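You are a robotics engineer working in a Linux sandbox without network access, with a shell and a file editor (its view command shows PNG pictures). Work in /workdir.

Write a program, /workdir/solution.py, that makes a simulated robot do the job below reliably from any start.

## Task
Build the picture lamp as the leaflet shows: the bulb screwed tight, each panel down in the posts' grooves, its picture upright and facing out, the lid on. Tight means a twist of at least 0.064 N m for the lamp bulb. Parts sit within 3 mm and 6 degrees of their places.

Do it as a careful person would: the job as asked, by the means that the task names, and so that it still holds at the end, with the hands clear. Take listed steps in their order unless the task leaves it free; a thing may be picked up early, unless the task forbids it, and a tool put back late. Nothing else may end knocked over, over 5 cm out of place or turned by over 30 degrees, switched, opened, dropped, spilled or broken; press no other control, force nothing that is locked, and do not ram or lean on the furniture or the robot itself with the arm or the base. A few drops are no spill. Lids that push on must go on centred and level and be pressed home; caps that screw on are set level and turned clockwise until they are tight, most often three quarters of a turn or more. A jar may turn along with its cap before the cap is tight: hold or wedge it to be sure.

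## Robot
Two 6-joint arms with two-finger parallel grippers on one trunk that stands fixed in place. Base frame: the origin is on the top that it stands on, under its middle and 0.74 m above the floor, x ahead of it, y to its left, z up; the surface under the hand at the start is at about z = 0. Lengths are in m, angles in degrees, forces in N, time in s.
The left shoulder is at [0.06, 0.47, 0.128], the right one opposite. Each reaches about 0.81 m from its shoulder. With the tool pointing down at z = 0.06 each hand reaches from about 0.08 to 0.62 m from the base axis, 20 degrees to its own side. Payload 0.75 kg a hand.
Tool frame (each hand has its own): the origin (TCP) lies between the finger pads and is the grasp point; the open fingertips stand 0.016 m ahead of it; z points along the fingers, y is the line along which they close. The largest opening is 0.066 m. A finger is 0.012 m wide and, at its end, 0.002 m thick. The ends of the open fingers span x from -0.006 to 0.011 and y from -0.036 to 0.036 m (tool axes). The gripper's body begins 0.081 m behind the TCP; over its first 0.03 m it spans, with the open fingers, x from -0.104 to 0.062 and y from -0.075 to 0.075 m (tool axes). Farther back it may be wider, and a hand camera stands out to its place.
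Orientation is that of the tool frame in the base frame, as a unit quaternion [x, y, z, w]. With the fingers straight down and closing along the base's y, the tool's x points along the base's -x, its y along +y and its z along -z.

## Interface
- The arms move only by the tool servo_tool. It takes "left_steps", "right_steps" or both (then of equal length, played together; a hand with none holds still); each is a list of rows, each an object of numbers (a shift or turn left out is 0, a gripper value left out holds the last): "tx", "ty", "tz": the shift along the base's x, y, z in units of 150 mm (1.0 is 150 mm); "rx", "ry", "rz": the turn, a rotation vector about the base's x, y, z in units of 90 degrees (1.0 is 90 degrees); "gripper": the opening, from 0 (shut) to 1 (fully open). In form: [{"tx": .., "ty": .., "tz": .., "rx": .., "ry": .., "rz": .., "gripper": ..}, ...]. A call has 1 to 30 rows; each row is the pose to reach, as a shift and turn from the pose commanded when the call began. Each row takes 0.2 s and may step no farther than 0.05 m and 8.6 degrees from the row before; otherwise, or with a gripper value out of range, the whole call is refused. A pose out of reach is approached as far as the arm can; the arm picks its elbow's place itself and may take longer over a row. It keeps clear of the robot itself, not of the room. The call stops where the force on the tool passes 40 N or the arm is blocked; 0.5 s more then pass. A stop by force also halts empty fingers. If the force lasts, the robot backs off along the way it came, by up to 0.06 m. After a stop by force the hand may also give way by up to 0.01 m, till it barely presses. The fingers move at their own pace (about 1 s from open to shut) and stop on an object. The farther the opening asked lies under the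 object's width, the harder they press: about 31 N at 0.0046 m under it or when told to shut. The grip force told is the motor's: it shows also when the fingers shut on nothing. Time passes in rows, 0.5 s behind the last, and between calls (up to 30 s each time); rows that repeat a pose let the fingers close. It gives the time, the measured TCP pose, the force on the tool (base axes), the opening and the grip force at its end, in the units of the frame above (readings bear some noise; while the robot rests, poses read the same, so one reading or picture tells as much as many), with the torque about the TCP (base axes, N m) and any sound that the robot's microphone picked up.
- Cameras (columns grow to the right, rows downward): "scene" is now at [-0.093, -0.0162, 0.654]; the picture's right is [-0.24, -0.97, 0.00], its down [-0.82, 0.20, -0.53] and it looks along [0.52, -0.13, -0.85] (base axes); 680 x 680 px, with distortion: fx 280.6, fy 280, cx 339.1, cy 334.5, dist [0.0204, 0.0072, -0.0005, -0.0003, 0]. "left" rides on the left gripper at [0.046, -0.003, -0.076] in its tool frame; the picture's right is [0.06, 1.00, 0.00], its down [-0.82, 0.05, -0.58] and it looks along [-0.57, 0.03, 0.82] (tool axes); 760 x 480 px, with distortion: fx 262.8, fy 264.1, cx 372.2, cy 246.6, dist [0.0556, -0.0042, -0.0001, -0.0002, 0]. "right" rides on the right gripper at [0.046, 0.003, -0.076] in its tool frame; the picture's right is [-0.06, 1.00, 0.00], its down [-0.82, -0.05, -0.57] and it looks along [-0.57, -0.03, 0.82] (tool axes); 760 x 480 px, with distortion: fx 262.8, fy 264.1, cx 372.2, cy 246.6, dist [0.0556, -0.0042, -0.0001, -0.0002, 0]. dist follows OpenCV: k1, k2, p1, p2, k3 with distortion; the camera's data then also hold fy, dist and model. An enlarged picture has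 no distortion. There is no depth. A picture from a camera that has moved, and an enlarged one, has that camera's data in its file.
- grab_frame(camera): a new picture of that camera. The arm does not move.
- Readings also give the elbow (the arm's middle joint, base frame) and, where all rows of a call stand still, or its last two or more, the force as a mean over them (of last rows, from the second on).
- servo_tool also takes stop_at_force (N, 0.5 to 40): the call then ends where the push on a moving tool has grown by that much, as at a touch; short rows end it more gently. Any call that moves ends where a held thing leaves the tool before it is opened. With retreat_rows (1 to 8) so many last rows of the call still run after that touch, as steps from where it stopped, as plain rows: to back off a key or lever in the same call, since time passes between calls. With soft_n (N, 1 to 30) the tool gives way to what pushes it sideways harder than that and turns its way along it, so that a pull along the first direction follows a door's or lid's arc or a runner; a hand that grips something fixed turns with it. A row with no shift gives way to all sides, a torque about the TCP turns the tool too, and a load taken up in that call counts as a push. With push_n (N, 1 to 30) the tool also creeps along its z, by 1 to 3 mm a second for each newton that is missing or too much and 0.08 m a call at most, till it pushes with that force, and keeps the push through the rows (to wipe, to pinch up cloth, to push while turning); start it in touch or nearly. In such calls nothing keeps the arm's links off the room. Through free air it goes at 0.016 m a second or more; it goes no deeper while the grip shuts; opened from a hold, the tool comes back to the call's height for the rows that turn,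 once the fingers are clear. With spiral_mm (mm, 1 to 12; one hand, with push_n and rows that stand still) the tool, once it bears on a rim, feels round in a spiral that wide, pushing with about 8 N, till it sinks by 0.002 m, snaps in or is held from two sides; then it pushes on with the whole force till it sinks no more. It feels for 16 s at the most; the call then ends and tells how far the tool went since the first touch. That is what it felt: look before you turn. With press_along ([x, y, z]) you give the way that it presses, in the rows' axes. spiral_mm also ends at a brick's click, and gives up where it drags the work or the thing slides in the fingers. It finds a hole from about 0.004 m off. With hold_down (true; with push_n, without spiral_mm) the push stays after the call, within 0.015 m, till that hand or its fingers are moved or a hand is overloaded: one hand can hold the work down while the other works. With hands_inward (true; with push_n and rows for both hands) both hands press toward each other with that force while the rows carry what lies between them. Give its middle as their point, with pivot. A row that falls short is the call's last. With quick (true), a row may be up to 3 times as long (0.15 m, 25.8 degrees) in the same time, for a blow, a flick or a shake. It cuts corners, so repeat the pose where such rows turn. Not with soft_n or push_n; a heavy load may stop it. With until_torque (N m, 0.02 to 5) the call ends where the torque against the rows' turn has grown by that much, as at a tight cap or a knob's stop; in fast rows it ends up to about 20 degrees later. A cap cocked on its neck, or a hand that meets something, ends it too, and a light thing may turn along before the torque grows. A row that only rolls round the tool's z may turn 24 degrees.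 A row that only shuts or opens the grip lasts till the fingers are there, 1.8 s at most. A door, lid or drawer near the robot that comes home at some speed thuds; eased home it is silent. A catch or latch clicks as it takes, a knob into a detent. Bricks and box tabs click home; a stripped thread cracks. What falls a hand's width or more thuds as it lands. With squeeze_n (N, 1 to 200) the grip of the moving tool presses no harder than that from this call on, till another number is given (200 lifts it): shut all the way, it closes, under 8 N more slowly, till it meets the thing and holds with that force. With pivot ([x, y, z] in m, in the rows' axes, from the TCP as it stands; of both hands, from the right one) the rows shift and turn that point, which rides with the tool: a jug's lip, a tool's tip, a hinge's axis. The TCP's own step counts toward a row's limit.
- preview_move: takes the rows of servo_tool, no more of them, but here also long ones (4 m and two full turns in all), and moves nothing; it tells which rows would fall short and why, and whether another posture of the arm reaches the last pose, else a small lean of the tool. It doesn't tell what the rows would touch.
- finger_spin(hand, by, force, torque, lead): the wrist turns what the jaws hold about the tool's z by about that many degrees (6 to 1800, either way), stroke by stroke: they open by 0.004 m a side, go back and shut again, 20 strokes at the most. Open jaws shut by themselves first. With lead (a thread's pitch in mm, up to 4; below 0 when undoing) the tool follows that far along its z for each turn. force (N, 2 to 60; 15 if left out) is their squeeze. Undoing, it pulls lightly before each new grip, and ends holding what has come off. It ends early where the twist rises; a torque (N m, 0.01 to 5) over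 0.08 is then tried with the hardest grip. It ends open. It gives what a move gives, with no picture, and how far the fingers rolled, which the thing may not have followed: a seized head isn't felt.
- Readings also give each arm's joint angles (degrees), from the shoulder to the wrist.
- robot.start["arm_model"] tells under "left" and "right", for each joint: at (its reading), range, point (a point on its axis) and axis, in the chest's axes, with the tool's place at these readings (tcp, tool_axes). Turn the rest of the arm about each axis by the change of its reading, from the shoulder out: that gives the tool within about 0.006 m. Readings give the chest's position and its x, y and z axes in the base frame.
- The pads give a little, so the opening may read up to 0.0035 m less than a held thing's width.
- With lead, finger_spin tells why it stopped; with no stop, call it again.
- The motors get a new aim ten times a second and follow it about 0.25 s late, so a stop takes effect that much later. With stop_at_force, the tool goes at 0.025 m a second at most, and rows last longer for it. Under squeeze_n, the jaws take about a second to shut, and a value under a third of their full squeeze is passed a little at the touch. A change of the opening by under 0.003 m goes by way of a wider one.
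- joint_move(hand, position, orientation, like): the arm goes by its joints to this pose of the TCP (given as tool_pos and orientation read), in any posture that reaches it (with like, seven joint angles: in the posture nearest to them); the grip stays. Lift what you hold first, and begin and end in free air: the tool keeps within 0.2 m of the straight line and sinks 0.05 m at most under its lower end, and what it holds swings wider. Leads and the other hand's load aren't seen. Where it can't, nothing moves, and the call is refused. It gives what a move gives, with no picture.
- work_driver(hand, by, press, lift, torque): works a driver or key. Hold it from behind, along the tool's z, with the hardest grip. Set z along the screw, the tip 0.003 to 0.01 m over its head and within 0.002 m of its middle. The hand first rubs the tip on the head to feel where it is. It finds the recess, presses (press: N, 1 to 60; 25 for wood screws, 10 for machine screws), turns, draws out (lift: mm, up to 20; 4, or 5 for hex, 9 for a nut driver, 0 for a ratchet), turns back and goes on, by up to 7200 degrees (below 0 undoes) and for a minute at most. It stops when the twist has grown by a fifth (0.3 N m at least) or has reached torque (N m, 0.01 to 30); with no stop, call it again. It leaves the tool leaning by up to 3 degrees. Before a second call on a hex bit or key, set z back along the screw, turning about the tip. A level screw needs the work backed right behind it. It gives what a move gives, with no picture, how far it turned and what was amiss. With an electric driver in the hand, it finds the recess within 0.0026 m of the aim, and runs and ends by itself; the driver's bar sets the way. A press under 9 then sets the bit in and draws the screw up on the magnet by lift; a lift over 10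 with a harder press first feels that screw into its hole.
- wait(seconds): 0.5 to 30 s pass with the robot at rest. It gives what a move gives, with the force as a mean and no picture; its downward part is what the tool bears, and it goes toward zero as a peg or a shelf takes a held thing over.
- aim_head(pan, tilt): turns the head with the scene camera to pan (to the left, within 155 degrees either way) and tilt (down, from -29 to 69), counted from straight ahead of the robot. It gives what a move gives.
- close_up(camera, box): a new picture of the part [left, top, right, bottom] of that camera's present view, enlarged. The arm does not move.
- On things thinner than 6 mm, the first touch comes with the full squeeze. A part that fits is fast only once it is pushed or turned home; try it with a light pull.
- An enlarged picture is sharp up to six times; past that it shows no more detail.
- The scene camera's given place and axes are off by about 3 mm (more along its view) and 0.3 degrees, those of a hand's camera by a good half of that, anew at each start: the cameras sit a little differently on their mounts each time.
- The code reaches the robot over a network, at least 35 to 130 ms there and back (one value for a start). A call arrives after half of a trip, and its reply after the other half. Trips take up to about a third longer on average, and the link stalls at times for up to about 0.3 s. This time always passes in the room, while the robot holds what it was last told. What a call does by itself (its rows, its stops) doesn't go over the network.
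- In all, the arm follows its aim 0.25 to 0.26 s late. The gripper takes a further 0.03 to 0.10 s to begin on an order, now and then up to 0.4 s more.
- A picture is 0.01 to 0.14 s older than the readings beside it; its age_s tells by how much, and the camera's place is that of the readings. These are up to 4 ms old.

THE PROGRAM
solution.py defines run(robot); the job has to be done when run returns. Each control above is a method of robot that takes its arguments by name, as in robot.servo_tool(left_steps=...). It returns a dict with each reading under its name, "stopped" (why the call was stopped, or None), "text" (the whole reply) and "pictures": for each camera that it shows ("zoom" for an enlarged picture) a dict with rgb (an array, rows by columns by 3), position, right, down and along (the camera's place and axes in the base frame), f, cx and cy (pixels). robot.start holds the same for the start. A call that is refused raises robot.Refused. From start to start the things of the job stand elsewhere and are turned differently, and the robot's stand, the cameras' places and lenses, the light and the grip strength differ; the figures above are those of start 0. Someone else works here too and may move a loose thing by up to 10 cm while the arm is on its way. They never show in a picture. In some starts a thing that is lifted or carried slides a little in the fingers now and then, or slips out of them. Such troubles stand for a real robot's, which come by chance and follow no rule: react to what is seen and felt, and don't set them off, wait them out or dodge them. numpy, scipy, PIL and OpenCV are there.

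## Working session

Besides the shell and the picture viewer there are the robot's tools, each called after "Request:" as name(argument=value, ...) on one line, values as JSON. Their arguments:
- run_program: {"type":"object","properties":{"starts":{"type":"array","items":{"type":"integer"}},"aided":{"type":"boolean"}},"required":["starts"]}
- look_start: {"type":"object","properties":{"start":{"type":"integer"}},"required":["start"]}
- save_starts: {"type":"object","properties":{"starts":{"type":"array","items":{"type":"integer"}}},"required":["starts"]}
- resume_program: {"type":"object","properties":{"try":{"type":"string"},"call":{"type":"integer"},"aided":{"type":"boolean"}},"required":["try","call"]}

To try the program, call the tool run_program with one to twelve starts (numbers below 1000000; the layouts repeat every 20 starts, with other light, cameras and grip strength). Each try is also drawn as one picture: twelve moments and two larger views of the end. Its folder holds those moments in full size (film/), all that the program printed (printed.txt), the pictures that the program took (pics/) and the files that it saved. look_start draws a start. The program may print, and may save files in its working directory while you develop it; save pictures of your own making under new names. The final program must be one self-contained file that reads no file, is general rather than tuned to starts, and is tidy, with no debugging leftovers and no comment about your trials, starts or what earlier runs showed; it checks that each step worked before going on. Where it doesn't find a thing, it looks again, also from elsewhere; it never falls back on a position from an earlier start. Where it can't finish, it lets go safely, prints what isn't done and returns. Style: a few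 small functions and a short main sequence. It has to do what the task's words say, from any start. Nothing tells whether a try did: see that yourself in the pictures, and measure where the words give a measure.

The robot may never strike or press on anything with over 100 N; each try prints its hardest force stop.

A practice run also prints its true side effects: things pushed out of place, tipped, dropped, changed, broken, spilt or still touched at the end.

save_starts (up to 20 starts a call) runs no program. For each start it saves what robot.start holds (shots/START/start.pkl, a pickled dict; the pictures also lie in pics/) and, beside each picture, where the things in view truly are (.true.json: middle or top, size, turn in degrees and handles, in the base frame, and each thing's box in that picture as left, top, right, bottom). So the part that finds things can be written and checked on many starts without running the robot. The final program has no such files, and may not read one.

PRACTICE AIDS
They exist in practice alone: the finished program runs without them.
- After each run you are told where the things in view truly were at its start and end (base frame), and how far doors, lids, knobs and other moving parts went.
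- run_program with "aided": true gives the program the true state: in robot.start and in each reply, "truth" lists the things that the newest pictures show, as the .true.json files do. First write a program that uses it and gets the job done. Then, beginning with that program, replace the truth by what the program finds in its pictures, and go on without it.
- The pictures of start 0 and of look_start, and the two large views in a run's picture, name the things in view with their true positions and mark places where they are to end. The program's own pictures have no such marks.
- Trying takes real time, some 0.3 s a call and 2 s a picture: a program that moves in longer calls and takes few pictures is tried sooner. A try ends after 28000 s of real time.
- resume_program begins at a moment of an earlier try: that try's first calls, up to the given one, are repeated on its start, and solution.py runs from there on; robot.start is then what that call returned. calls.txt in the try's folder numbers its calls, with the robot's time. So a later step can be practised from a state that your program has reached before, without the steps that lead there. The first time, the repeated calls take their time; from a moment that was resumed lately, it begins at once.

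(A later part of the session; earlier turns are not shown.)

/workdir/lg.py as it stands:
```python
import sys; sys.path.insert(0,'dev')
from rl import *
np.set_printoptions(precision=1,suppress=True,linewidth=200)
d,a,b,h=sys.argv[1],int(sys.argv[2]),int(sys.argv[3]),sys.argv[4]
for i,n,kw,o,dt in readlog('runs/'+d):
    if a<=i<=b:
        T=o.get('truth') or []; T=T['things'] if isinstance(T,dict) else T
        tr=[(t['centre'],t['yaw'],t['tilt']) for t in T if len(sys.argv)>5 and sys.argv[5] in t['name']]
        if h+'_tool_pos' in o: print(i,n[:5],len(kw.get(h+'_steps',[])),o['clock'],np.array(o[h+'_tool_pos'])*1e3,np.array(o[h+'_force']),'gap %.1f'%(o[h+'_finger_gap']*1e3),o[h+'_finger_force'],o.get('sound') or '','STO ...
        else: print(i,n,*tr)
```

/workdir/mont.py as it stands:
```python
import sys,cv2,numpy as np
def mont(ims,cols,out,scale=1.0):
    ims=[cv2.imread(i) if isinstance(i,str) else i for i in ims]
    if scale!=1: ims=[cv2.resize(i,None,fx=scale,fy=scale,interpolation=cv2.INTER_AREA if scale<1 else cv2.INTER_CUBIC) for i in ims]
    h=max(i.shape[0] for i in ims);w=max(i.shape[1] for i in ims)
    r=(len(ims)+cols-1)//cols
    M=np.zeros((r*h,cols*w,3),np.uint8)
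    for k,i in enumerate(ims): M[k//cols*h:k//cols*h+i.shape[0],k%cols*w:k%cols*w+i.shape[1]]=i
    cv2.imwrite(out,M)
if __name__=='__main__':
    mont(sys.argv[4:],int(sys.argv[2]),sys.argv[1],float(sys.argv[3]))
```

Request:
run_program(starts=[42,44,45,48,49,51,53,54,55,56,57,58], aided=true)

```text
start 42: the program ran to its end; ended at 743 s after 421 calls; force stops 0; side effects: none; picture: runs/027_start42/film.png
truly, at the start (base frame, m): lamp base middle [0.257, -0.011, 0.022], turned 103.0 degrees; corner post middle [0.24, -0.132, 0.053], turned 90.0 degrees; corner post middle [0.24, -0.179, 0.053], turned 90.0 degrees; corner post middle [0.24, -0.226, 0.053], turned 0.0 degrees; corner post middle [0.24, -0.273, 0.053], turned -90.0 degrees; white picture panel middle [0.371, 0.11, 0.044], turned -90.0 degrees; yellow picture panel middle [0.241, 0.215, 0.044], turned -90.0 degrees; blue picture panel middle [0.241, 0.11, 0.044], turned -90.0 degrees; green picture panel middle [0.371, 0.215, 0.044], turned -90.0 degrees; lamp lid middle [0.412, -0.197, 0.021], turned 88.0 degrees; lamp bulb middle [0.104, -0.277, 0.033], turned 84.0 degrees; leaflet middle [0.602, -0.062, 0.133], turned -92.0 degrees; wiring chart middle [0.47, -0.446, 0.098], turned 0.0 degrees
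truly, at the end (base frame, m): lamp base middle [0.174, -0.004, 0.022], turned 132.0 degrees; corner post middle [0.177, 0.052, 0.062], turned 42.0 degrees; corner post middle [0.117, -0.001, 0.062], turned 132.0 degrees; corner post middle [0.23, -0.008, 0.062], turned -48.0 degrees; corner post middle [0.171, -0.061, 0.062], turned -138.0 degrees; white picture panel middle [0.146, 0.026, 0.067], turned -138.0 degrees; yellow picture panel middle [0.143, -0.032, 0.067], turned -48.0 degrees; blue picture panel middle [0.202, -0.035, 0.067], turned 41.0 degrees; green picture panel middle [0.204, 0.023, 0.067], turned 132.0 degrees; lamp lid middle [0.174, -0.004, 0.123], turned 42.0 degrees; shaft cap middle [0.24, 0.455, 0.006], turned 0.0 degrees; sun gear middle [0.32, 0.445, 0.028], turned -90.0 degrees; planet gear middle [0.298, 0.509, 0.009], turned -68.0 degrees; planet gear middle [0.232, 0.529, 0.009], turned -68.0 degrees; wiring chart middle [0.47, -0.446, 0.098], turned 0.0 degrees; gearbox crank middle [0.41, 0.45, 0.016], turned -20.0 degrees
416 built
421 JUDGE 9 seen; bad [] order True

start 44: the program ran to its end; ended at 776 s after 433 calls; force stops 0; side effects: none; picture: runs/027_start44/film.png
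truly, at the start (base frame, m): lamp base middle [0.273, -0.019, 0.022], turned 177.0 degrees; corner post middle [0.24, -0.132, 0.053], turned 90.0 degrees; corner post middle [0.24, -0.179, 0.053], turned 90.0 degrees; corner post middle [0.24, -0.226, 0.053], turned 0.0 degrees; corner post middle [0.24, -0.273, 0.053], turned -90.0 degrees; white picture panel middle [0.371, 0.11, 0.044], turned -90.0 degrees; yellow picture panel middle [0.241, 0.215, 0.044], turned -90.0 degrees; blue picture panel middle [0.241, 0.11, 0.044], turned -90.0 degrees; green picture panel middle [0.371, 0.215, 0.044], turned -90.0 degrees; lamp lid middle [0.399, -0.183, 0.021], turned -91.0 degrees; lamp bulb middle [0.492, -0.265, 0.033], turned 110.0 degrees; wiring chart middle [0.47, -0.446, 0.098], turned 0.0 degrees; leaflet middle [0.642, 0.038, 0.133], turned -78.0 degrees; sun gear middle [0.32, 0.445, 0.028], turned -90.0 degrees
truly, at the end (base frame, m): lamp base middle [0.172, 0.004, 0.022], turned -136.0 degrees; corner post middle [0.172, 0.06, 0.062], turned 45.0 degrees; corner post middle [0.115, 0.004, 0.062], turned 134.0 degrees; corner post middle [0.228, 0.003, 0.062], turned -46.0 degrees; corner post middle [0.171, -0.053, 0.062], turned -136.0 degrees; white picture panel middle [0.201, 0.032, 0.067], turned 134.0 degrees; yellow picture panel middle [0.143, 0.033, 0.067], turned -136.0 degrees; blue picture panel middle [0.142, -0.026, 0.067], turned -46.0 degrees; green picture panel middle [0.201, -0.026, 0.067], turned 44.0 degrees; lamp lid middle [0.172, 0.004, 0.123], turned 44.0 degrees; lamp bulb middle [0.172, 0.004, 0.06], turned -136.0 degrees; shaft cap middle [0.24, 0.455, 0.006], turned 0.0 degrees; sun gear middle [0.32, 0.445, 0.028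], turned -90.0 degrees; planet gear middle [0.298, 0.509, 0.009], turned -68.0 degrees; planet gear middle [0.232, 0.529, 0.009], turned -68.0 degrees; wiring chart middle [0.47, -0.446, 0.098], turned 0.0 degrees
30 Trouble: the left arm was stopped: stopped in row 6 (left hand): the held thing left the tool; the commanded pose is now the measured one
428 built
433 JUDGE 10 seen; bad [] order True

start 45: the program ran to its end; ended at 780 s after 414 calls; force stops 0; side effects: none; picture: runs/027_start45/film.png
truly, at the start (base frame, m): lamp base middle [0.246, -0.073, 0.022], turned 162.0 degrees; corner post middle [0.24, -0.182, 0.053], turned 90.0 degrees; corner post middle [0.24, -0.229, 0.053], turned 90.0 degrees; corner post middle [0.24, -0.276, 0.053], turned 0.0 degrees; corner post middle [0.24, -0.323, 0.053], turned -90.0 degrees; white picture panel middle [0.371, 0.06, 0.044], turned -90.0 degrees; yellow picture panel middle [0.241, 0.165, 0.044], turned -90.0 degrees; blue picture panel middle [0.241, 0.06, 0.044], turned -90.0 degrees; green picture panel middle [0.371, 0.165, 0.044], turned -90.0 degrees; lamp lid middle [0.405, -0.283, 0.021], turned 162.0 degrees; lamp bulb middle [0.288, -0.389, 0.033], turned -160.0 degrees; wiring chart middle [0.47, -0.496, 0.098], turned 0.0 degrees; leaflet middle [0.598, -0.141, 0.133], turned -92.0 degrees; sun gear middle [0.32, 0.395, 0.028], turned -90.0 degrees; shaft cap middle [0.24, 0.405, 0.006], turned 0.0 degrees
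truly, at the end (base frame, m): lamp base middle [0.156, 0.004, 0.022], turned 103.0 degrees; corner post middle [0.187, 0.052, 0.062], turned 13.0 degrees; corner post middle [0.109, 0.034, 0.062], turned 102.0 degrees; corner post middle [0.204, -0.026, 0.062], turned -77.0 degrees; corner post middle [0.126, -0.044, 0.062], turned -168.0 degrees; white picture panel middle [0.197, 0.013, 0.067], turned 103.0 degrees; yellow picture panel middle [0.147, 0.044, 0.067], turned -167.0 degrees; blue picture panel middle [0.116, -0.005, 0.067], turned -77.0 degrees; green picture panel middle [0.166, -0.037, 0.067], turned 13.0 degrees; lamp lid middle [0.157, 0.005, 0.123], turned 103.0 degrees; lamp bulb middle [0.156, 0.004, 0.06], turned 78.0 degrees; shaft cap middle [0.24, 0.405, 0.006], turned 0.0 degrees; sun gear middle [0.32, 0.395, 0.028], turned -90.0 degrees; planet gear middle [0.232, 0.479, 0.009], turned -68.0 degrees; planet gear middle [0.298, 0.459, 0.009], turned -68.0 degrees; gearbox crank middle [0.41, 0.4, 0.016], turned -20.0 degrees
409 built
414 JUDGE 10 seen; bad [] order True

start 48: the program ran to its end; ended at 1181 s after 701 calls; force stops 0; side effects: none; picture: runs/027_start48/film.png
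truly, at the start (base frame, m): lamp base middle [0.382, 0.006, 0.022], turned 58.0 degrees; corner post middle [0.24, -0.082, 0.053], turned 90.0 degrees; corner post middle [0.24, -0.129, 0.053], turned 90.0 degrees; corner post middle [0.24, -0.176, 0.053], turned 0.0 degrees; corner post middle [0.24, -0.223, 0.053], turned -90.0 degrees; white picture panel middle [0.371, 0.16, 0.044], turned -90.0 degrees; yellow picture panel middle [0.241, 0.265, 0.044], turned -90.0 degrees; blue picture panel middle [0.241, 0.16, 0.044], turned -90.0 degrees; green picture panel middle [0.371, 0.265, 0.044], turned -90.0 degrees; lamp lid middle [0.109, -0.108, 0.021], turned -71.0 degrees; lamp bulb middle [0.325, -0.222, 0.033], turned 14.0 degrees; wiring chart middle [0.47, -0.396, 0.098], turned 0.0 degrees; leaflet middle [0.601, 0.018, 0.133], turned -97.0 degrees; sun gear middle [0.32, 0.495, 0.028], turned -90.0 degrees; gearbox crank middle [0.41, 0.5, 0.016], turned -20.0 degrees; shaft cap middle [0.24, 0.505, 0.006], turned 0.0 degrees
truly, at the end (base frame, m): lamp base middle [0.198, 0.008, 0.022], turned 113.0 degrees; corner post middle [0.22, 0.06, 0.062], turned 23.0 degrees; corner post middle [0.146, 0.029, 0.062], turned 113.0 degrees; corner post middle [0.25, -0.014, 0.062], turned -66.0 degrees; corner post middle [0.176, -0.044, 0.062], turned -158.0 degrees; white picture panel middle [0.328, 0.123, 0.012], turned -85.0 degrees; yellow picture panel middle [0.241, 0.265, 0.044], turned -90.0 degrees; blue picture panel middle [0.241, 0.16, 0.044], turned -90.0 degrees; green picture panel middle [0.371, 0.265, 0.044], turned -90.0 degrees; lamp lid middle [0.109, -0.108, 0.021], turned -71.0 degrees; lamp bulb middle [0.198, 0.008, 0.06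], turned 112.0 degrees; shaft cap middle [0.24, 0.505, 0.006], turned 0.0 degrees; sun gear middle [0.32, 0.495, 0.028], turned -90.0 degrees; wiring chart middle [0.47, -0.396, 0.098], turned 0.0 degrees; planet gear middle [0.298, 0.559, 0.009], turned -68.0 degrees; planet gear middle [0.232, 0.579, 0.009], turned -68.0 degrees
30 Trouble: the left arm was stopped: stopped in row 6 (left hand): the held thing left the tool; the commanded pose is now the measured one
382 Trouble: the white panel does not go in
485 Trouble: the white panel does not go in
586 Trouble: the white panel does not go in
687 Trouble: the white panel does not go in
687 NOT DONE the white panel
701 JUDGE 10 seen; bad [('white picture panel', 145.6, 144, 105), ('yellow picture panel', 227.8, 99, 2), ('blue picture panel', 130.3, 106, 2), ('green picture panel', 276.9, 124, 2), ('lamp lid', 178.3, -4, 0)] order False

start 49: the program ran to its end; ended at 745 s after 413 calls; force stops 0; side effects: none; picture: runs/027_start49/film.png
truly, at the start (base frame, m): lamp base middle [0.332, -0.059, 0.022], turned 97.0 degrees; corner post middle [0.24, -0.082, 0.053], turned 90.0 degrees; corner post middle [0.24, -0.129, 0.053], turned 90.0 degrees; corner post middle [0.24, -0.176, 0.053], turned 0.0 degrees; corner post middle [0.24, -0.223, 0.053], turned -90.0 degrees; white picture panel middle [0.371, 0.16, 0.044], turned -90.0 degrees; yellow picture panel middle [0.241, 0.265, 0.044], turned -90.0 degrees; blue picture panel middle [0.241, 0.16, 0.044], turned -90.0 degrees; green picture panel middle [0.371, 0.265, 0.044], turned -90.0 degrees; lamp lid middle [0.376, -0.207, 0.021], turned -154.0 degrees; lamp bulb middle [0.092, -0.225, 0.033], turned -33.0 degrees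; leaflet middle [0.57, -0.066, 0.133], turned -88.0 degrees; wiring chart middle [0.47, -0.396, 0.098], turned 0.0 degrees; sun gear middle [0.32, 0.495, 0.028], turned -90.0 degrees; gearbox crank middle [0.41, 0.5, 0.016], turned -20.0 degrees; shaft cap middle [0.24, 0.505, 0.006], turned 0.0 degrees
truly, at the end (base frame, m): lamp base middle [0.176, -0.005, 0.022], turned 130.0 degrees; corner post middle [0.181, 0.051, 0.062], turned 40.0 degrees; corner post middle [0.119, 0.0, 0.062], turned 130.0 degrees; corner post middle [0.232, -0.01, 0.062], turned -50.0 degrees; corner post middle [0.171, -0.061, 0.062], turned -140.0 degrees; white picture panel middle [0.202, -0.037, 0.067], turned 40.0 degrees; yellow picture panel middle [0.207, 0.021, 0.067], turned 130.0 degrees; blue picture panel middle [0.149, 0.027, 0.067], turned -140.0 degrees; green picture panel middle [0.144, -0.032, 0.067], turned -50.0 degrees; lamp lid middle [0.176, -0.006, 0.123], turned -140.0 degrees; sun gear middle [0.32, 0.495, 0.028], turned -90.0 degrees; shaft cap middle [0.24, 0.505, 0.006], turned 0.0 degrees; wiring chart middle [0.47, -0.396, 0.098], turned 0.0 degrees; planet gear middle [0.298, 0.559, 0.009], turned -68.0 degrees; planet gear middle [0.232, 0.579, 0.009], turned -68.0 degrees; gearbox crank middle [0.41, 0.5, 0.016], turned -20.0 degrees
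408 built
413 JUDGE 9 seen; bad [] order True

start 51: the program ran to its end; ended at 729 s after 411 calls; force stops 0; side effects: none; picture: runs/027_start51/film.png
truly, at the start (base frame, m): lamp base middle [0.176, -0.029, 0.022], turned 151.0 degrees; corner post middle [0.24, -0.132, 0.053], turned 90.0 degrees; corner post middle [0.24, -0.179, 0.053], turned 90.0 degrees; corner post middle [0.24, -0.226, 0.053], turned 0.0 degrees; corner post middle [0.24, -0.273, 0.053], turned -90.0 degrees; white picture panel middle [0.371, 0.11, 0.044], turned -90.0 degrees; yellow picture panel middle [0.241, 0.215, 0.044], turned -90.0 degrees; blue picture panel middle [0.241, 0.11, 0.044], turned -90.0 degrees; green picture panel middle [0.371, 0.215, 0.044], turned -90.0 degrees; lamp lid middle [0.375, -0.148, 0.021], turned -122.0 degrees; lamp bulb middle [0.109, -0.308, 0.033], turned 118.0 degrees; leaflet middle [0.629, 0.011, 0.133], turned -93.0 degrees; wiring chart middle [0.47, -0.446, 0.098], turned 0.0 degrees; sun gear middle [0.32, 0.445, 0.028], turned -90.0 degrees; gearbox crank middle [0.41, 0.45, 0.016], turned -20.0 degrees; shaft cap middle [0.24, 0.455, 0.006], turned 0.0 degrees
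truly, at the end (base frame, m): lamp base middle [0.173, -0.003, 0.022], turned 133.0 degrees; corner post middle [0.175, 0.054, 0.062], turned 43.0 degrees; corner post middle [0.117, -0.001, 0.062], turned 133.0 degrees; corner post middle [0.23, -0.004, 0.062], turned -47.0 degrees; corner post middle [0.172, -0.059, 0.062], turned -137.0 degrees; white picture panel middle [0.204, 0.025, 0.067], turned 133.0 degrees; yellow picture panel middle [0.145, 0.027, 0.067], turned -137.0 degrees; blue picture panel middle [0.143, -0.032, 0.067], turned -47.0 degrees; green picture panel middle [0.202, -0.033, 0.067], turned 43.0 degrees; lamp lid middle [0.173, -0.002, 0.123], turned -137.0 degrees; shaft cap middle [0.24, 0.455, 0.006], turned 0.0 degrees; sun gear middle [0.32, 0.445, 0.028], turned -90.0 degrees; planet gear middle [0.298, 0.509, 0.009], turned -68.0 degrees; planet gear middle [0.232, 0.529, 0.009], turned -68.0 degrees; wiring chart middle [0.47, -0.446, 0.098], turned 0.0 degrees; gearbox crank middle [0.41, 0.45, 0.016], turned -20.0 degrees
406 built
411 JUDGE 9 seen; bad [] order True

start 53: the program ran to its end; ended at 749 s after 404 calls; force stops 0; side effects: none; picture: runs/027_start53/film.png
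truly, at the start (base frame, m): lamp base middle [0.179, -0.026, 0.022], turned 105.0 degrees; corner post middle [0.24, -0.132, 0.053], turned 90.0 degrees; corner post middle [0.24, -0.179, 0.053], turned 90.0 degrees; corner post middle [0.24, -0.226, 0.053], turned 0.0 degrees; corner post middle [0.24, -0.273, 0.053], turned -90.0 degrees; white picture panel middle [0.371, 0.11, 0.044], turned -90.0 degrees; yellow picture panel middle [0.241, 0.215, 0.044], turned -90.0 degrees; blue picture panel middle [0.241, 0.11, 0.044], turned -90.0 degrees; green picture panel middle [0.371, 0.215, 0.044], turned -90.0 degrees; lamp lid middle [0.388, -0.16, 0.021], turned 123.0 degrees; lamp bulb middle [0.136, -0.146, 0.033], turned 178.0 degrees; leaflet middle [0.611, 0.022, 0.133], turned -90.0 degrees; wiring chart middle [0.47, -0.446, 0.098], turned 0.0 degrees; sun gear middle [0.32, 0.445, 0.028], turned -90.0 degrees; gearbox crank middle [0.41, 0.45, 0.016], turned -20.0 degrees; shaft cap middle [0.24, 0.455, 0.006], turned 0.0 degrees
truly, at the end (base frame, m): lamp base middle [0.159, 0.001, 0.022], turned 133.0 degrees; corner post middle [0.161, 0.058, 0.062], turned 45.0 degrees; corner post middle [0.103, 0.003, 0.062], turned 133.0 degrees; corner post middle [0.216, 0.0, 0.062], turned -47.0 degrees; corner post middle [0.158, -0.055, 0.062], turned -137.0 degrees; white picture panel middle [0.189, -0.029, 0.067], turned 43.0 degrees; blue picture panel middle [0.131, 0.031, 0.067], turned -137.0 degrees; green picture panel middle [0.13, -0.027, 0.067], turned -47.0 degrees; lamp lid middle [0.16, 0.001, 0.123], turned 133.0 degrees; shaft cap middle [0.24, 0.455, 0.006], turned 0.0 degrees; sun gear middle [0.32, 0.445, 0.028], turned -90.0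 degrees; planet gear middle [0.298, 0.509, 0.009], turned -68.0 degrees; planet gear middle [0.232, 0.529, 0.009], turned -68.0 degrees; wiring chart middle [0.47, -0.446, 0.098], turned 0.0 degrees; gearbox crank middle [0.41, 0.45, 0.016], turned -20.0 degrees; middle carrier middle [0.383, 0.532, 0.02], turned -70.0 degrees
399 built
404 JUDGE 8 seen; bad [] order True

start 54: the program ran to its end; ended at 739 s after 422 calls; force stops 0; side effects: none; picture: runs/027_start54/film.png
truly, at the start (base frame, m): lamp base middle [0.389, -0.085, 0.022], turned 136.0 degrees; corner post middle [0.24, -0.132, 0.053], turned 90.0 degrees; corner post middle [0.24, -0.179, 0.053], turned 90.0 degrees; corner post middle [0.24, -0.226, 0.053], turned 0.0 degrees; corner post middle [0.24, -0.273, 0.053], turned -90.0 degrees; white picture panel middle [0.371, 0.11, 0.044], turned -90.0 degrees; yellow picture panel middle [0.241, 0.215, 0.044], turned -90.0 degrees; blue picture panel middle [0.241, 0.11, 0.044], turned -90.0 degrees; green picture panel middle [0.371, 0.215, 0.044], turned -90.0 degrees; lamp lid middle [0.373, -0.282, 0.021], turned 153.0 degrees; lamp bulb middle [0.174, -0.219, 0.033], turned -95.0 degrees; leaflet middle [0.594, 0.053, 0.133], turned -93.0 degrees; wiring chart middle [0.47, -0.446, 0.098], turned 0.0 degrees; sun gear middle [0.32, 0.445, 0.028], turned -90.0 degrees
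truly, at the end (base frame, m): lamp base middle [0.176, -0.004, 0.022], turned 132.0 degrees; corner post middle [0.179, 0.053, 0.062], turned 42.0 degrees; corner post middle [0.119, -0.001, 0.062], turned 132.0 degrees; corner post middle [0.232, -0.007, 0.062], turned -48.0 degrees; corner post middle [0.172, -0.06, 0.062], turned -138.0 degrees; white picture panel middle [0.145, -0.032, 0.067], turned -48.0 degrees; yellow picture panel middle [0.203, -0.035, 0.067], turned 42.0 degrees; blue picture panel middle [0.207, 0.023, 0.067], turned 132.0 degrees; green picture panel middle [0.148, 0.027, 0.067], turned -138.0 degrees; lamp lid middle [0.176, -0.004, 0.123], turned 132.0 degrees; shaft cap middle [0.24, 0.455, 0.006], turned 0.0 degrees; sun gear middle [0.32, 0.445, 0.028], turned -90.0 degrees; planet gear middle [0.298, 0.509, 0.009], turned -68.0 degrees; planet gear middle [0.232, 0.529, 0.009], turned -68.0 degrees; wiring chart middle [0.47, -0.446, 0.098], turned 0.0 degrees; gearbox crank middle [0.41, 0.45, 0.016], turned -20.0 degrees
417 built
422 JUDGE 9 seen; bad [] order True

start 55: the program ran to its end; ended at 761 s after 413 calls; force stops 0; side effects: none; picture: runs/027_start55/film.png
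truly, at the start (base frame, m): lamp base middle [0.357, -0.087, 0.022], turned 92.0 degrees; corner post middle [0.24, -0.082, 0.053], turned 90.0 degrees; corner post middle [0.24, -0.129, 0.053], turned 90.0 degrees; corner post middle [0.24, -0.176, 0.053], turned 0.0 degrees; corner post middle [0.24, -0.223, 0.053], turned -90.0 degrees; white picture panel middle [0.371, 0.16, 0.044], turned -90.0 degrees; yellow picture panel middle [0.241, 0.265, 0.044], turned -90.0 degrees; blue picture panel middle [0.241, 0.16, 0.044], turned -90.0 degrees; green picture panel middle [0.371, 0.265, 0.044], turned -90.0 degrees; lamp lid middle [0.449, -0.222, 0.021], turned -77.0 degrees; lamp bulb middle [0.159, -0.067, 0.033], turned 29.0 degrees; leaflet middle [0.593, 0.152, 0.133], turned -72.0 degrees; wiring chart middle [0.47, -0.396, 0.098], turned 0.0 degrees; sun gear middle [0.32, 0.495, 0.028], turned -90.0 degrees
truly, at the end (base frame, m): lamp base middle [0.163, 0.023, 0.022], turned 87.0 degrees; corner post middle [0.125, 0.065, 0.062], turned 88.0 degrees; corner post middle [0.121, -0.015, 0.062], turned 177.0 degrees; corner post middle [0.202, -0.019, 0.062], turned -93.0 degrees; white picture panel middle [0.165, 0.065, 0.067], turned 177.0 degrees; yellow picture panel middle [0.122, 0.025, 0.067], turned -93.0 degrees; blue picture panel middle [0.161, -0.018, 0.067], turned -2.0 degrees; green picture panel middle [0.205, 0.021, 0.067], turned 87.0 degrees; lamp lid middle [0.163, 0.023, 0.123], turned -92.0 degrees; shaft cap middle [0.24, 0.505, 0.006], turned 0.0 degrees; sun gear middle [0.32, 0.495, 0.028], turned -90.0 degrees; wiring chart middle [0.47, -0.396, 0.098], turned 0.0 degrees; planet gear middle [0.298, 0.559, 0.009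], turned -68.0 degrees; planet gear middle [0.232, 0.579, 0.009], turned -68.0 degrees; gearbox crank middle [0.41, 0.5, 0.016], turned -20.0 degrees; middle carrier middle [0.383, 0.582, 0.02], turned -70.0 degrees
408 built
413 JUDGE 9 seen; bad [] order True

start 56: the program ran to its end; ended at 760 s after 416 calls; force stops 0; side effects: none; picture: runs/027_start56/film.png
truly, at the start (base frame, m): lamp base middle [0.07, 0.143, 0.022], turned 116.0 degrees; corner post middle [0.24, -0.032, 0.053], turned 90.0 degrees; corner post middle [0.24, -0.079, 0.053], turned 90.0 degrees; corner post middle [0.24, -0.126, 0.053], turned 0.0 degrees; corner post middle [0.24, -0.173, 0.053], turned -90.0 degrees; white picture panel middle [0.371, 0.21, 0.044], turned -90.0 degrees; yellow picture panel middle [0.241, 0.315, 0.044], turned -90.0 degrees; blue picture panel middle [0.241, 0.21, 0.044], turned -90.0 degrees; green picture panel middle [0.371, 0.315, 0.044], turned -90.0 degrees; lamp lid middle [0.387, -0.187, 0.021], turned -171.0 degrees; lamp bulb middle [0.473, -0.042, 0.033], turned -9.0 degrees; leaflet middle [0.626, 0.164, 0.133], turned -87.0 degrees; sun gear middle [0.32, 0.545, 0.028], turned -90.0 degrees; shaft cap middle [0.24, 0.555, 0.006], turned 0.0 degrees; wiring chart middle [0.47, -0.346, 0.098], turned 0.0 degrees; gearbox crank middle [0.41, 0.55, 0.016], turned -20.0 degrees
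truly, at the end (base frame, m): lamp base middle [0.162, 0.001, 0.022], turned 164.0 degrees; corner post middle [0.134, 0.05, 0.062], turned 74.0 degrees; corner post middle [0.211, 0.029, 0.062], turned -16.0 degrees; corner post middle [0.113, -0.027, 0.062], turned 164.0 degrees; corner post middle [0.19, -0.048, 0.062], turned -106.0 degrees; white picture panel middle [0.202, -0.01, 0.067], turned 74.0 degrees; yellow picture panel middle [0.173, 0.041, 0.067], turned 164.0 degrees; blue picture panel middle [0.122, 0.012, 0.067], turned -106.0 degrees; green picture panel middle [0.151, -0.039, 0.067], turned -16.0 degrees; lamp lid middle [0.162, 0.001, 0.123], turned 75.0 degrees; lamp bulb middle [0.162, 0.001, 0.06], turned -129.0 degrees; wiring chart middle [0.47, -0.346, 0.098], turned 0.0 degrees; sun gear middle [0.32, 0.545, 0.028], turned -90.0 degrees; shaft cap middle [0.24, 0.555, 0.006], turned 0.0 degrees; planet gear middle [0.298, 0.609, 0.009], turned -68.0 degrees; gearbox crank middle [0.41, 0.55, 0.016], turned -20.0 degrees
411 built
416 JUDGE 10 seen; bad [] order True

start 57: the program ran to its end; ended at 742 s after 411 calls; force stops 0; side effects: none; picture: runs/027_start57/film.png
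truly, at the start (base frame, m): lamp base middle [0.412, -0.035, 0.022], turned 11.0 degrees; corner post middle [0.24, -0.132, 0.053], turned 90.0 degrees; corner post middle [0.24, -0.179, 0.053], turned 90.0 degrees; corner post middle [0.24, -0.226, 0.053], turned 0.0 degrees; corner post middle [0.24, -0.273, 0.053], turned -90.0 degrees; white picture panel middle [0.371, 0.11, 0.044], turned -90.0 degrees; yellow picture panel middle [0.241, 0.215, 0.044], turned -90.0 degrees; blue picture panel middle [0.241, 0.11, 0.044], turned -90.0 degrees; green picture panel middle [0.371, 0.215, 0.044], turned -90.0 degrees; lamp lid middle [0.343, -0.18, 0.021], turned 180.0 degrees; lamp bulb middle [0.422, -0.269, 0.033], turned 43.0 degrees; wiring chart middle [0.47, -0.446, 0.098], turned 0.0 degrees; leaflet middle [0.617, -0.029, 0.133], turned -84.0 degrees; sun gear middle [0.32, 0.445, 0.028], turned -90.0 degrees; gearbox crank middle [0.41, 0.45, 0.016], turned -20.0 degrees; shaft cap middle [0.24, 0.455, 0.006], turned 0.0 degrees
truly, at the end (base frame, m): lamp base middle [0.173, 0.004, 0.022], turned 45.0 degrees; corner post middle [0.172, 0.061, 0.062], turned 46.0 degrees; corner post middle [0.116, 0.004, 0.062], turned 135.0 degrees; corner post middle [0.229, 0.005, 0.062], turned -45.0 degrees; corner post middle [0.173, -0.052, 0.062], turned -135.0 degrees; white picture panel middle [0.143, -0.026, 0.067], turned -45.0 degrees; yellow picture panel middle [0.203, -0.025, 0.067], turned 45.0 degrees; green picture panel middle [0.143, 0.033, 0.067], turned -135.0 degrees; lamp lid middle [0.173, 0.005, 0.123], turned -135.0 degrees; lamp bulb middle [0.173, 0.004, 0.06], turned 72.0 degrees; shaft cap middle [0.24, 0.455, 0.006], turned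 0.0 degrees; sun gear middle [0.32, 0.445, 0.028], turned -90.0 degrees; planet gear middle [0.298, 0.509, 0.009], turned -68.0 degrees; planet gear middle [0.232, 0.529, 0.009], turned -68.0 degrees; wiring chart middle [0.47, -0.446, 0.098], turned 0.0 degrees; gearbox crank middle [0.41, 0.45, 0.016], turned -20.0 degrees
406 built
411 JUDGE 8 seen; bad [] order True

start 58: the program ran to its end; ended at 761 s after 412 calls; force stops 0; side effects: none; picture: runs/027_start58/film.png
truly, at the start (base frame, m): lamp base middle [0.382, -0.182, 0.022], turned -74.0 degrees; corner post middle [0.24, -0.032, 0.053], turned 90.0 degrees; corner post middle [0.24, -0.079, 0.053], turned 90.0 degrees; corner post middle [0.24, -0.126, 0.053], turned 0.0 degrees; corner post middle [0.24, -0.173, 0.053], turned -90.0 degrees; white picture panel middle [0.371, 0.21, 0.044], turned -90.0 degrees; yellow picture panel middle [0.241, 0.315, 0.044], turned -90.0 degrees; blue picture panel middle [0.241, 0.21, 0.044], turned -90.0 degrees; green picture panel middle [0.371, 0.315, 0.044], turned -90.0 degrees; lamp lid middle [0.108, 0.109, 0.021], turned 174.0 degrees; lamp bulb middle [0.323, -0.01, 0.033], turned -58.0 degrees; leaflet middle [0.533, 0.181, 0.133], turned -84.0 degrees; wiring chart middle [0.47, -0.346, 0.098], turned 0.0 degrees
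truly, at the end (base frame, m): lamp base middle [0.15, -0.026, 0.022], turned -92.0 degrees; corner post middle [0.112, 0.015, 0.062], turned 88.0 degrees; corner post middle [0.109, -0.065, 0.062], turned 178.0 degrees; corner post middle [0.189, -0.068, 0.062], turned -92.0 degrees; white picture panel middle [0.152, 0.015, 0.067], turned 178.0 degrees; yellow picture panel middle [0.109, -0.025, 0.067], turned -92.0 degrees; blue picture panel middle [0.149, -0.068, 0.067], turned -3.0 degrees; green picture panel middle [0.192, -0.028, 0.067], turned 88.0 degrees; lamp lid middle [0.15, -0.027, 0.123], turned 88.0 degrees; lamp bulb middle [0.15, -0.026, 0.06], turned -76.0 degrees; wiring chart middle [0.47, -0.346, 0.098], turned 0.0 degrees; shaft cap middle [0.24, 0.555, 0.006], turned 0.0 degrees; sun gear middle [0.32, 0.545, 0.028], turned -90.0 degrees; leaflet middle [0.533, 0.181, 0.133], turned -84.0 degrees; planet gear middle [0.298, 0.609, 0.009], turned -68.0 degrees; gearbox crank middle [0.41, 0.55, 0.016], turned -20.0 degrees
407 built
412 JUDGE 8 seen; bad [] order True
```

```bash
cd /workdir; awk '/STEP 8/,0' runs/027_start48/dev.txt | head -70; grep -h swung runs/027_*/dev.txt | awk '{$1="";print}' | tr '\n' ';' | cut -c1-2500
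```

```text
295 STEP 8 the white panel real 853
295   pick white panel left cost 0.1 lean 0 [381.1 161.5   2.6]
300   f067 l locate white panel 1 found 0.92 0.84 176 [-1.7  0.2 -2.5  0.3  0.1  0.7] gap 42.6
302   f068 l locate white panel 1 found 0.66 0.38 216 [-0.9 -0.5  1.2  0.2  0.3  0. ] gap 20.5
303   f069 l locate white panel 1 found 0.75 0.67 214 [-2.2 -0.6  2.9  0.3  1.2 -0. ] gap 20.5
309   f070 l check_load white panel 1 found 0.92 0.81 143 [-1.  -0.2 -6.2 -0.3  0.6  0.1] gap 1.7
310   f071 l sight_lamp base 6 found 0.78 0.77 781 [ 0.7 -0.1 -0.  -0.   0.1 -0.1] gap 1.7
312   f072 l check_load white panel 1 found 0.92 0.81 140 [ 0.4 -0.  -6.1 -0.   0.   0. ] gap 1.7
313   f073 l sight_lamp base 6 found 0.78 0.77 822 [-0.  -0.  -0.2 -0.1  0.1  0. ] gap 1.7
316    dip 3 [-0.1  0.1 -4.3 -0.1 -0.6  0. ]
317    entered [70.]
318    swung [-19.    1.5]
321   f074 l check_load white panel 1 found 0.81 0.51 216 [ 0.1  0.1  0.4 -0.   0.1 -0. ] gap 1.7
322   f075 l sight_lamp base 6 found 0.82 0.80 654 [-0.7  1.   0.   0.3  0.  -0.1] gap 1.7
324   f076 l check_load white panel 1 found 0.83 0.53 170 [ 4.9  2.1 -0.2 -0.1  0.2  0. ] gap 1.7
325   f077 l sight_lamp base 6 found 0.81 0.79 729 [-0.2 -0.5 -0.5 -0.1  0.   0. ] gap 1.7
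327    dip 2 [-0.4 -0.9 -3.4 -0.  -0.4 -0.1]
328    entered [80.6]
331   f078 l check_load white panel 1 found 0.83 0.57 207 [ 0.   0.   1.3 -0.1  0.2 -0. ] gap 1.7
332   f079 l sight_lamp base 6 found 0.84 0.82 654 [0.1 0.4 0.  0.1 0.  0.1] gap 1.7
334   f080 l check_load white panel 1 found 0.82 0.62 206 [ 0.   0.1  1.3 -0.1  0.2  0. ] gap 1.7
335   f081 l sight_lamp base 6 found 0.81 0.79 688 [-0.1 -0.3 -0.1  0.   0.  -0.1] gap 1.7
339    dip 4 [ 1.5  0.4 -2.7 -0.1 -0.8  0.1]
340    entered [81.]
343   f082 l check_load white panel 1 found 0.85 0.59 204 [-0.  -0.   1.4 -0.1  0.2 -0. ] gap 1.7
344   f083 l sight_lamp base 6 found 0.82 0.81 627 [ 0.3 -0.  -0.3 -0.1 -0.   0.1] gap 1.7
346   f084 l check_load white panel 1 found 0.82 0.55 209 [ 0.   0.1  1.2 -0.1  0.2  0. ] gap 1.7
347   f085 l sight_lamp base 6 found 0.81 0.79 700 [-0.6  0.2 -0.2  0.1  0.1  0.1] gap 1.7
350    dip 3 [ 0.7 -1.3 -2.5 -0.2 -0.8  0.1]
351    entered [81.]
354   f086 l check_load white panel 1 found 0.85 0.54 209 [-0.  -0.   1.3 -0.1  0.3 -0. ] gap 1.7
355   f087 l sight_lamp base 6 found 0.80 0.78 668 [ 0.6  0.   0.2  0.  -0.  -0.3] gap 1.7
357   f088 l check_load white panel 1 found 0.84 0.57 208 [-0.1  0.   1.1 -0.1  0.2  0. ] gap 1.7
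358   f089 l sight_lamp base 6 found 0.80 0.78 695 [-0.5 -0.  -0.  -0.1  0.1  0.2] gap 1.7
362    dip 4 [-0.5 -1.1 -2.8 -0.2 -0.7  0. ]
363    entered [81.]
366   f090 l check_load white panel 1 found 0.84 0.59 205 [-0.  -0.   1.1 -0.1  0.2 -0. ] gap 1.7
367   f091 l sight_lamp base 6 found 0.80 0.78 688 [-0.2 -0.1  0.2 -0.   0.1 -0.1] gap 1.7
369   f092 l check_load white panel 1 found 0.83 0.62 202 [ 0.   0.1  1.  -0.1  0.2  0. ] gap 1.7
370   f093 l sight_lamp base 6 found 0.79 0.78 699 [ 0.1 -0.1 -0.2  0.  -0.   0. ] gap 1.7
372    dip 2 [ 0.4 -0.6 -3.1 -0.1 -0.9 -0. ]
373    entered [80.6]
376   f094 l check_load white panel 1 found 0.85 0.66 208 [-0.1 -0.1  1.1 -0.1  0.2 -0. ] gap 1.7
377   f095 l sight_lamp base 6 found 0.78 0.77 675 [-0.1  0.   0.2 -0.   0.  -0.1] gap 1.7
379   f096 l check_load white panel 1 found 0.83 0.61 207 [-0.2 -0.   0.9 -0.1  0.2  0. ] gap 1.7
380   f097 l sight_lamp base 6 found 0.77 0.76 725 [ 0.4  0.2 -0.2  0.  -0.1  0.1] gap 1.7
381    dip 1 [-0.2 -1.2 -3.6 -0.3 -0.5 -0.2]
382    entered [80.2]
382 !! Trouble: the white panel does not go in
400   f098 survey [203.4   9.1] ['lid 0.93', 'yel -1.00', 'blu -1.00', 'gre -1.00']
403   f099 l check_load white panel 1 found 0.79 0.79 137 [ 0.2  0.  -1.6 -0.1  0.2  0. ] gap 1.7
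404   f100 l sight_lamp base 6 found 0.84 0.83 605 [-0.7 -1.6  1.1  0.1  0.2  0.6] gap 1.7
406   f101 l check_load white panel 1 found 0.84 0.84 206 [ 0.2  0.  -1.8 -0.1  0.1  0. ] gap 1.7
407   f102 l sight_lamp base 6 found 0.82 0.81 622 [-0.2 -0.9  0.  -0.1  0.   0.1] gap 1.7
413    dip 6 [-1.2 -0.   3.4  0.   0.1  0.1]
414    entered [85.4]
417   f103 l check_load white panel 1 found 0.77 0.78 126 [ 0.2  0.  -1.7 -0.   0.1 -0.1] gap 1.7
418   f104 l sight_lamp base 6 found 0.84 0.83 627 [ 0.3 -1.  -0.1 -0.1  0.   0.1] gap 1.7
420   f105 l check_load white panel 1 found 0.85 0.86 190 [ 0.2  0.  -1.7 -0.1  0.1  0. ] gap 1.7
421   f106 l sight_lamp base 6 found 0.81 0.81 623 [ 0.1  0.6 -0.   0.1 -0.  -0. ] gap 1.7
422    dip 1 [ 0.1 -0.4  1.9 -0.3 -0.2  0.1]
423    entered [85.5]
426   f107 l check_load white panel 1 found 0.77 0.77 126 [ 0.2  0.  -1.8 -0.   0.1 -0.1] gap 1.7
427   f108 l sight_lamp base 6 found 0.84 0.83 616 [-0.4 -0.3 -0.1 -0.1  0.1 -0. ] gap 1.7
429   f109 l check_load white panel 1 found 0.79 0.80 126 [ 0.2  0.  -1.6 -0.1  0.1  0. ] gap 1.7
430   f110 l sight_lamp base 6 found 0.82 0.82 635 [ 0.1  0.3  0.5  0.1 -0.   0. ] gap 1.7
434    dip 4 [-0.4 -0.6  1.4 -0.2 -0.  -0.2]
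435    entered [85.1]
438   f111 l check_load white panel 1 found 0.75 0.75 138 [ 0.2 -0.  -1.8 -0.   0.1 -0.1] gap 1.7
439   f112 l sight_lamp base 6 found 0.84 0.84 619 [-0.2 -0.4 -0.6 -0.1  0.  -0. ] gap 1.7
 swung [0. 1.6]; swung [0. 1.7]; swung [0. 1.7]; swung [0. 1.7]; swung [1. 1.5]; swung [0. 1.7]; swung [0. 1.8]; swung [1. 1.4]; swung [0. 1.7]; swung [0. 1.6]; swung [2. 1.8]; swung [0. 1.7]; swung [-19. 1.5]; swung [0. 1.6]; swung [1. 1.4]; swung [0. 1.7]; swung [0. 1.6]; swung [0. 1.6]; swung [0. 1.7]; swung [0. 1.6]; swung [3. 1.6]; swung [1. 1.5]; swung [0. 1.7]; swung [0. 1.7]; swung [0. 1.6]; swung [0. 1.6]; swung [0. 1.6]; swung [0. 1.7]; swung [1. 1.4]; swung [2. 1.2]; swung [0. 1.6]; swung [0. 1.7]; swung [0. 1.4]; swung [0. 1.4]; swung [0. 1.5]; swung [-3. 1.5]; swung [0. 1.8]; swung [0. 1.5]; swung [0. 1.4]; swung [0. 1.6]; swung [0. 1.5]; swung [0. 1.6]; swung [0. 1.6]; swung [0. 1.7]; swung [0. 1.8];
```

```bash
cd /workdir && d=runs/027_start48; python mont.py v/a.png 4 0.7 $d/f068.jpg $d/f069.jpg $d/f070.jpg $d/f072.jpg $d/f073.jpg $d/f074.jpg $d/f076.jpg $d/f099.jpg; ls $d/pics | sed -n '95,125p' | tr '\n' ' '
```

```text
221_zoom.json 221_zoom.png 222_zoom.json 222_zoom.png 224_zoom.json 224_zoom.png 232_zoom.json 232_zoom.png 233_zoom.json 233_zoom.png 235_zoom.json 235_zoom.png 236_zoom.json 236_zoom.png 248_zoom.json 248_zoom.png 249_zoom.json 249_zoom.png 253_zoom.json 253_zoom.png 254_zoom.json 254_zoom.png 256_zoom.json 256_zoom.png 257_zoom.json 257_zoom.png 263_zoom.json 263_zoom.png 264_zoom.json 264_zoom.png 267_zoom.json 
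```

View /workdir/v/a.png

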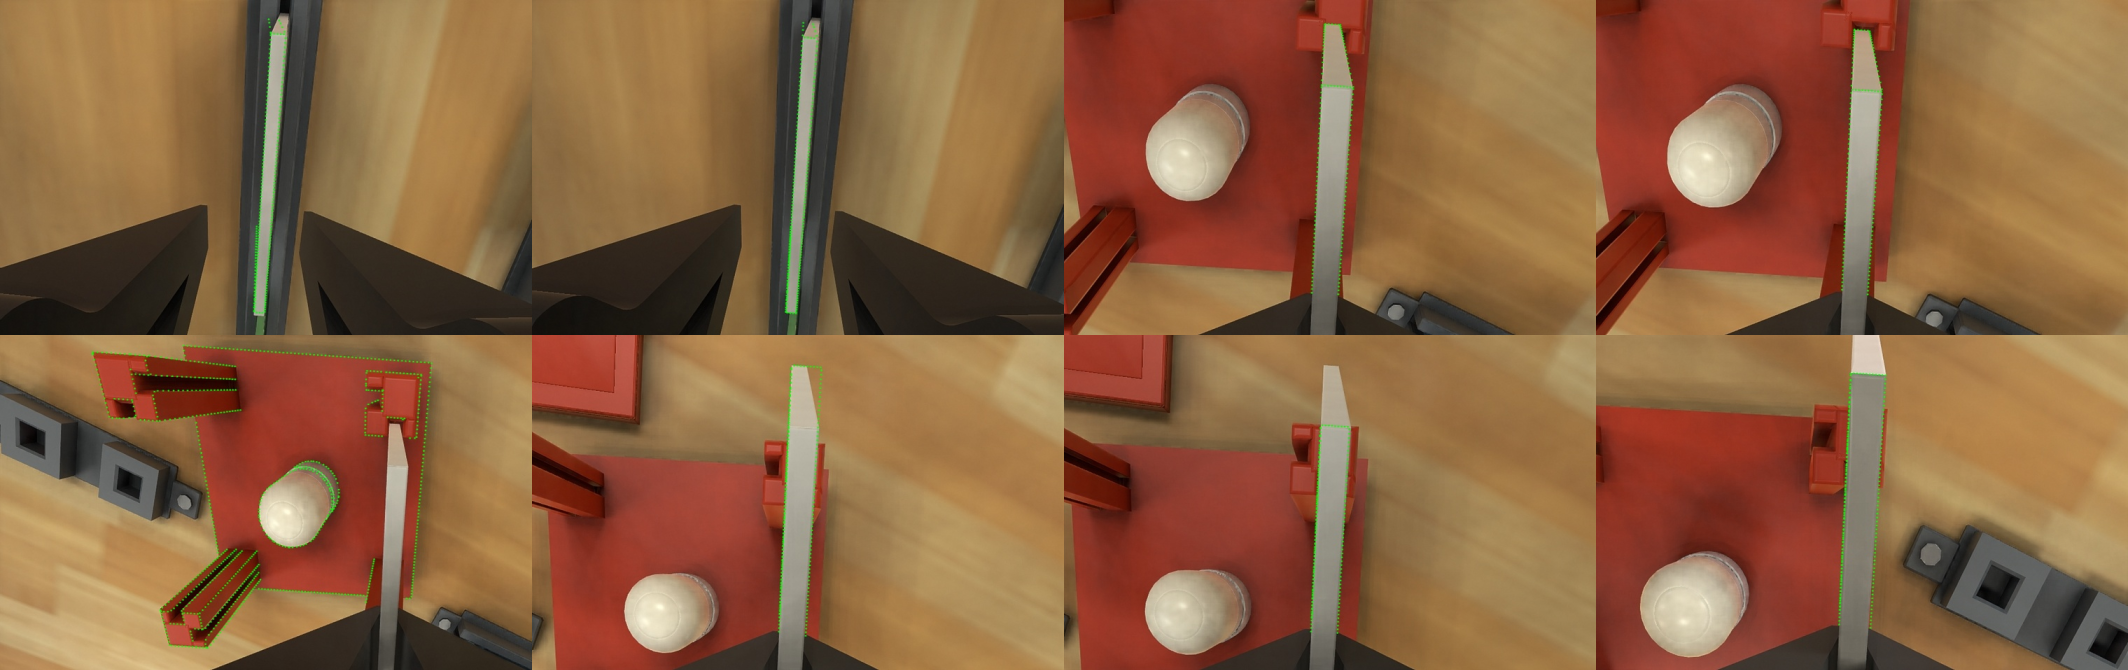

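```bash
cd /workdir && for d in runs/025_* runs/027_*; do echo -n "${d#runs/} "; grep "check_load.*panel" $d/dev.txt | head -8 | sed 's/.*\[\(.*\)\].*/\1/' | awk '{printf "%5.1f ", $3}'; echo -n " | "; grep "check_load" $d/dev.txt | grep -v panel | sed 's/.*\[\(.*\)\].*/\1/' | awk '{if ($3<-2.5||$3>2.5) printf "%s; ", $0}'; echo; done; grep -n "0.06" src_v1/*.py | head
```

```text
025_start25  -1.0  -1.0  -1.6  -1.5  -0.9  -0.7  -0.6  -0.7  | 
025_start27  -1.4  -1.5  -1.0  -1.5   0.9   0.9   2.1   1.9  | 
025_start32  |  0.3 -0.3 -3.3 -0.2 -0.2  0. ;  0.4 -0.4 -3.4 -0.3 -0.3  0. ; 
025_start38  -2.5  -2.3  | -0.8 -0.1  3.1  0.2  2.  -0. ; -1.  -0.1  3.3  0.2  2.4 -0. ; 
025_start40  | 
025_start41   1.1   1.1  -1.2  -1.4   0.5   0.5   3.6   3.5  | 
025_start46   1.6   1.5   8.0   8.1   5.4   5.5   1.3   1.7  | 
025_start50   4.4   0.6   6.2   6.8  -2.2  -1.7  -0.6  -0.7  | 
025_start59   1.1   1.0   1.9   1.8   1.2   1.2  -0.4   0.1  | 
025_start63   8.1   8.6   4.1   1.1   1.7   1.9   0.6   0.8  | 
027_start42  -1.5  -1.4   1.8   1.8   4.3   4.2   1.0   0.9  | 
027_start44   5.4   5.4  -0.8  -0.6   1.4   5.4   6.4   6.6  | -0.   0.8 -5.2  0.9  0.7 -0. ; 
027_start45   0.6   0.5  -1.0  -1.3   1.3   1.3  -1.2  -1.4  | 
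027_start48  -6.2  -6.1   0.4  -0.2   1.3   1.3   1.4   1.2  | 
027_start49   1.3   1.1   6.0   6.6  -1.2  -0.9  -4.8  -4.6  |  1.2 -0.1 -4.1  0.3 -0.5 -0. ; 
027_start51  -0.7  -0.6  -1.5  -1.4   1.3   1.3   2.7   2.7  | 
027_start53   2.7   2.6   0.6   0.6  -0.3  -0.0   3.2   3.1  |  0.8  0.2 -4.6  0.3 -0.4 -0. ; 
027_start54   1.9   1.7   1.6   1.6  -0.2  -0.1   6.2   6.4  | 
027_start55   4.7   4.8  -3.7  -4.6  -0.4  -0.4  -4.4  -4.4  | 
027_start56  -3.3  -3.4  -0.7  -0.9  -3.4  -3.5   1.3   0.6  | 
027_start57  -0.1  -0.2   1.3   1.3  -0.2  -0.2  -0.1  -0.3  | 
027_start58  -1.2  -1.2   1.7   1.6  -0.3  -0.5  -0.2  -0.1  | 
src_v1/d_view.py:7:           "yellow": (-0.04, -0.42, -0.06), "blue": (-0.45, 0.52, -0.07), "green": (-0.48, -0.12, -0.07)}
src_v1/d_view.py:47:        near = np.min([far[colour] for colour in colours], axis=0) < np.min([*far.values()], axis=0) + 0.06
src_v1/e_arm.py:4:WIDEST, CEILING = 0.066, 0.14
src_v1/e_arm.py:224:            six[:3] -= six[2] * np.array([-0.06, 0, 1])
src_v1/f_find.py:11:    pixels = np.clip(plain.project(block(*AREA.T, (0, 0.06))), 0, plain.size)
src_v1/h_steps.py:134:    if min(length(offset(goal, bench.place) * [1, 1, 0, 0, 0, 0.06]) for goal in goals) < 0.01:
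```

```bash
cd /workdir && d=runs/027_start48; python lg.py 027_start48 308 321 left "white"; ls $d/pics | grep -E '^31[0-9].*png'; python mont.py v/a.png 3 1.0 $d/f072.jpg $d/f073.jpg $(ls $d/pics/31[5-9]*.png | head -1)
```

```text
308 servo 15 585.5 [182.6  41.9 213.5] [  2.8 -10.3   4.7] gap 1.7 33.0   ([0.18, 0.044, 0.174], -157.0, 1)
309 close_up ([0.18, 0.044, 0.174], -157.0, 1)
310 close_up ([0.18, 0.044, 0.174], -157.0, 1)
311 servo 5 589.6 [183.9  45.5 196.4] [ 0.   0.9 -2.1] gap 1.7 33.2   ([0.182, 0.047, 0.157], -158.0, 2)
312 close_up ([0.182, 0.047, 0.157], -158.0, 2)
313 close_up ([0.182, 0.047, 0.157], -158.0, 2)
314 servo 4 593.2 [184.2  45.5 196.8] [ 0.  -2.1 -0.4] gap 1.7 32.9   ([0.182, 0.047, 0.158], -157.0, 2)
315 servo 4 594.7 [184.6  45.6 197. ] [ 0.8 -1.6 -0.7] gap 1.7 33.3   ([0.182, 0.047, 0.158], -158.0, 2)
316 servo 7 596.8 [185.3  43.2 179.3] [ 1.1 -1.6 -0.2] gap 1.7 33.1   ([0.183, 0.046, 0.14], -157.0, 1)
317 servo 6 598.7 [185.1  43.  169.7] [ 2.  -7.2  2.7] gap 1.7 33.3   ([0.183, 0.046, 0.131], -157.0, 0)
318 close_up ([0.183, 0.046, 0.131], -157.0, 0)
319 servo 3 602.0 [185.4  43.4 222.2] [-1.9  9.5 -7.5] gap 1.7 33.5   ([0.183, 0.046, 0.183], -157.0, 0)
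320 servo 8 604.2 [189.1  45.5 210.7] [  4.9 -10.3   4.5] gap 1.7 32.9   ([0.176, 0.042, 0.177], -158.0, 19)
321 close_up ([0.176, 0.042, 0.176], -158.0, 19)
311_zoom.png
312_zoom.png
314_zoom.pngls: cannot access 'runs/027_start48/pics/31[5-9]*.png': No such file or directory
```

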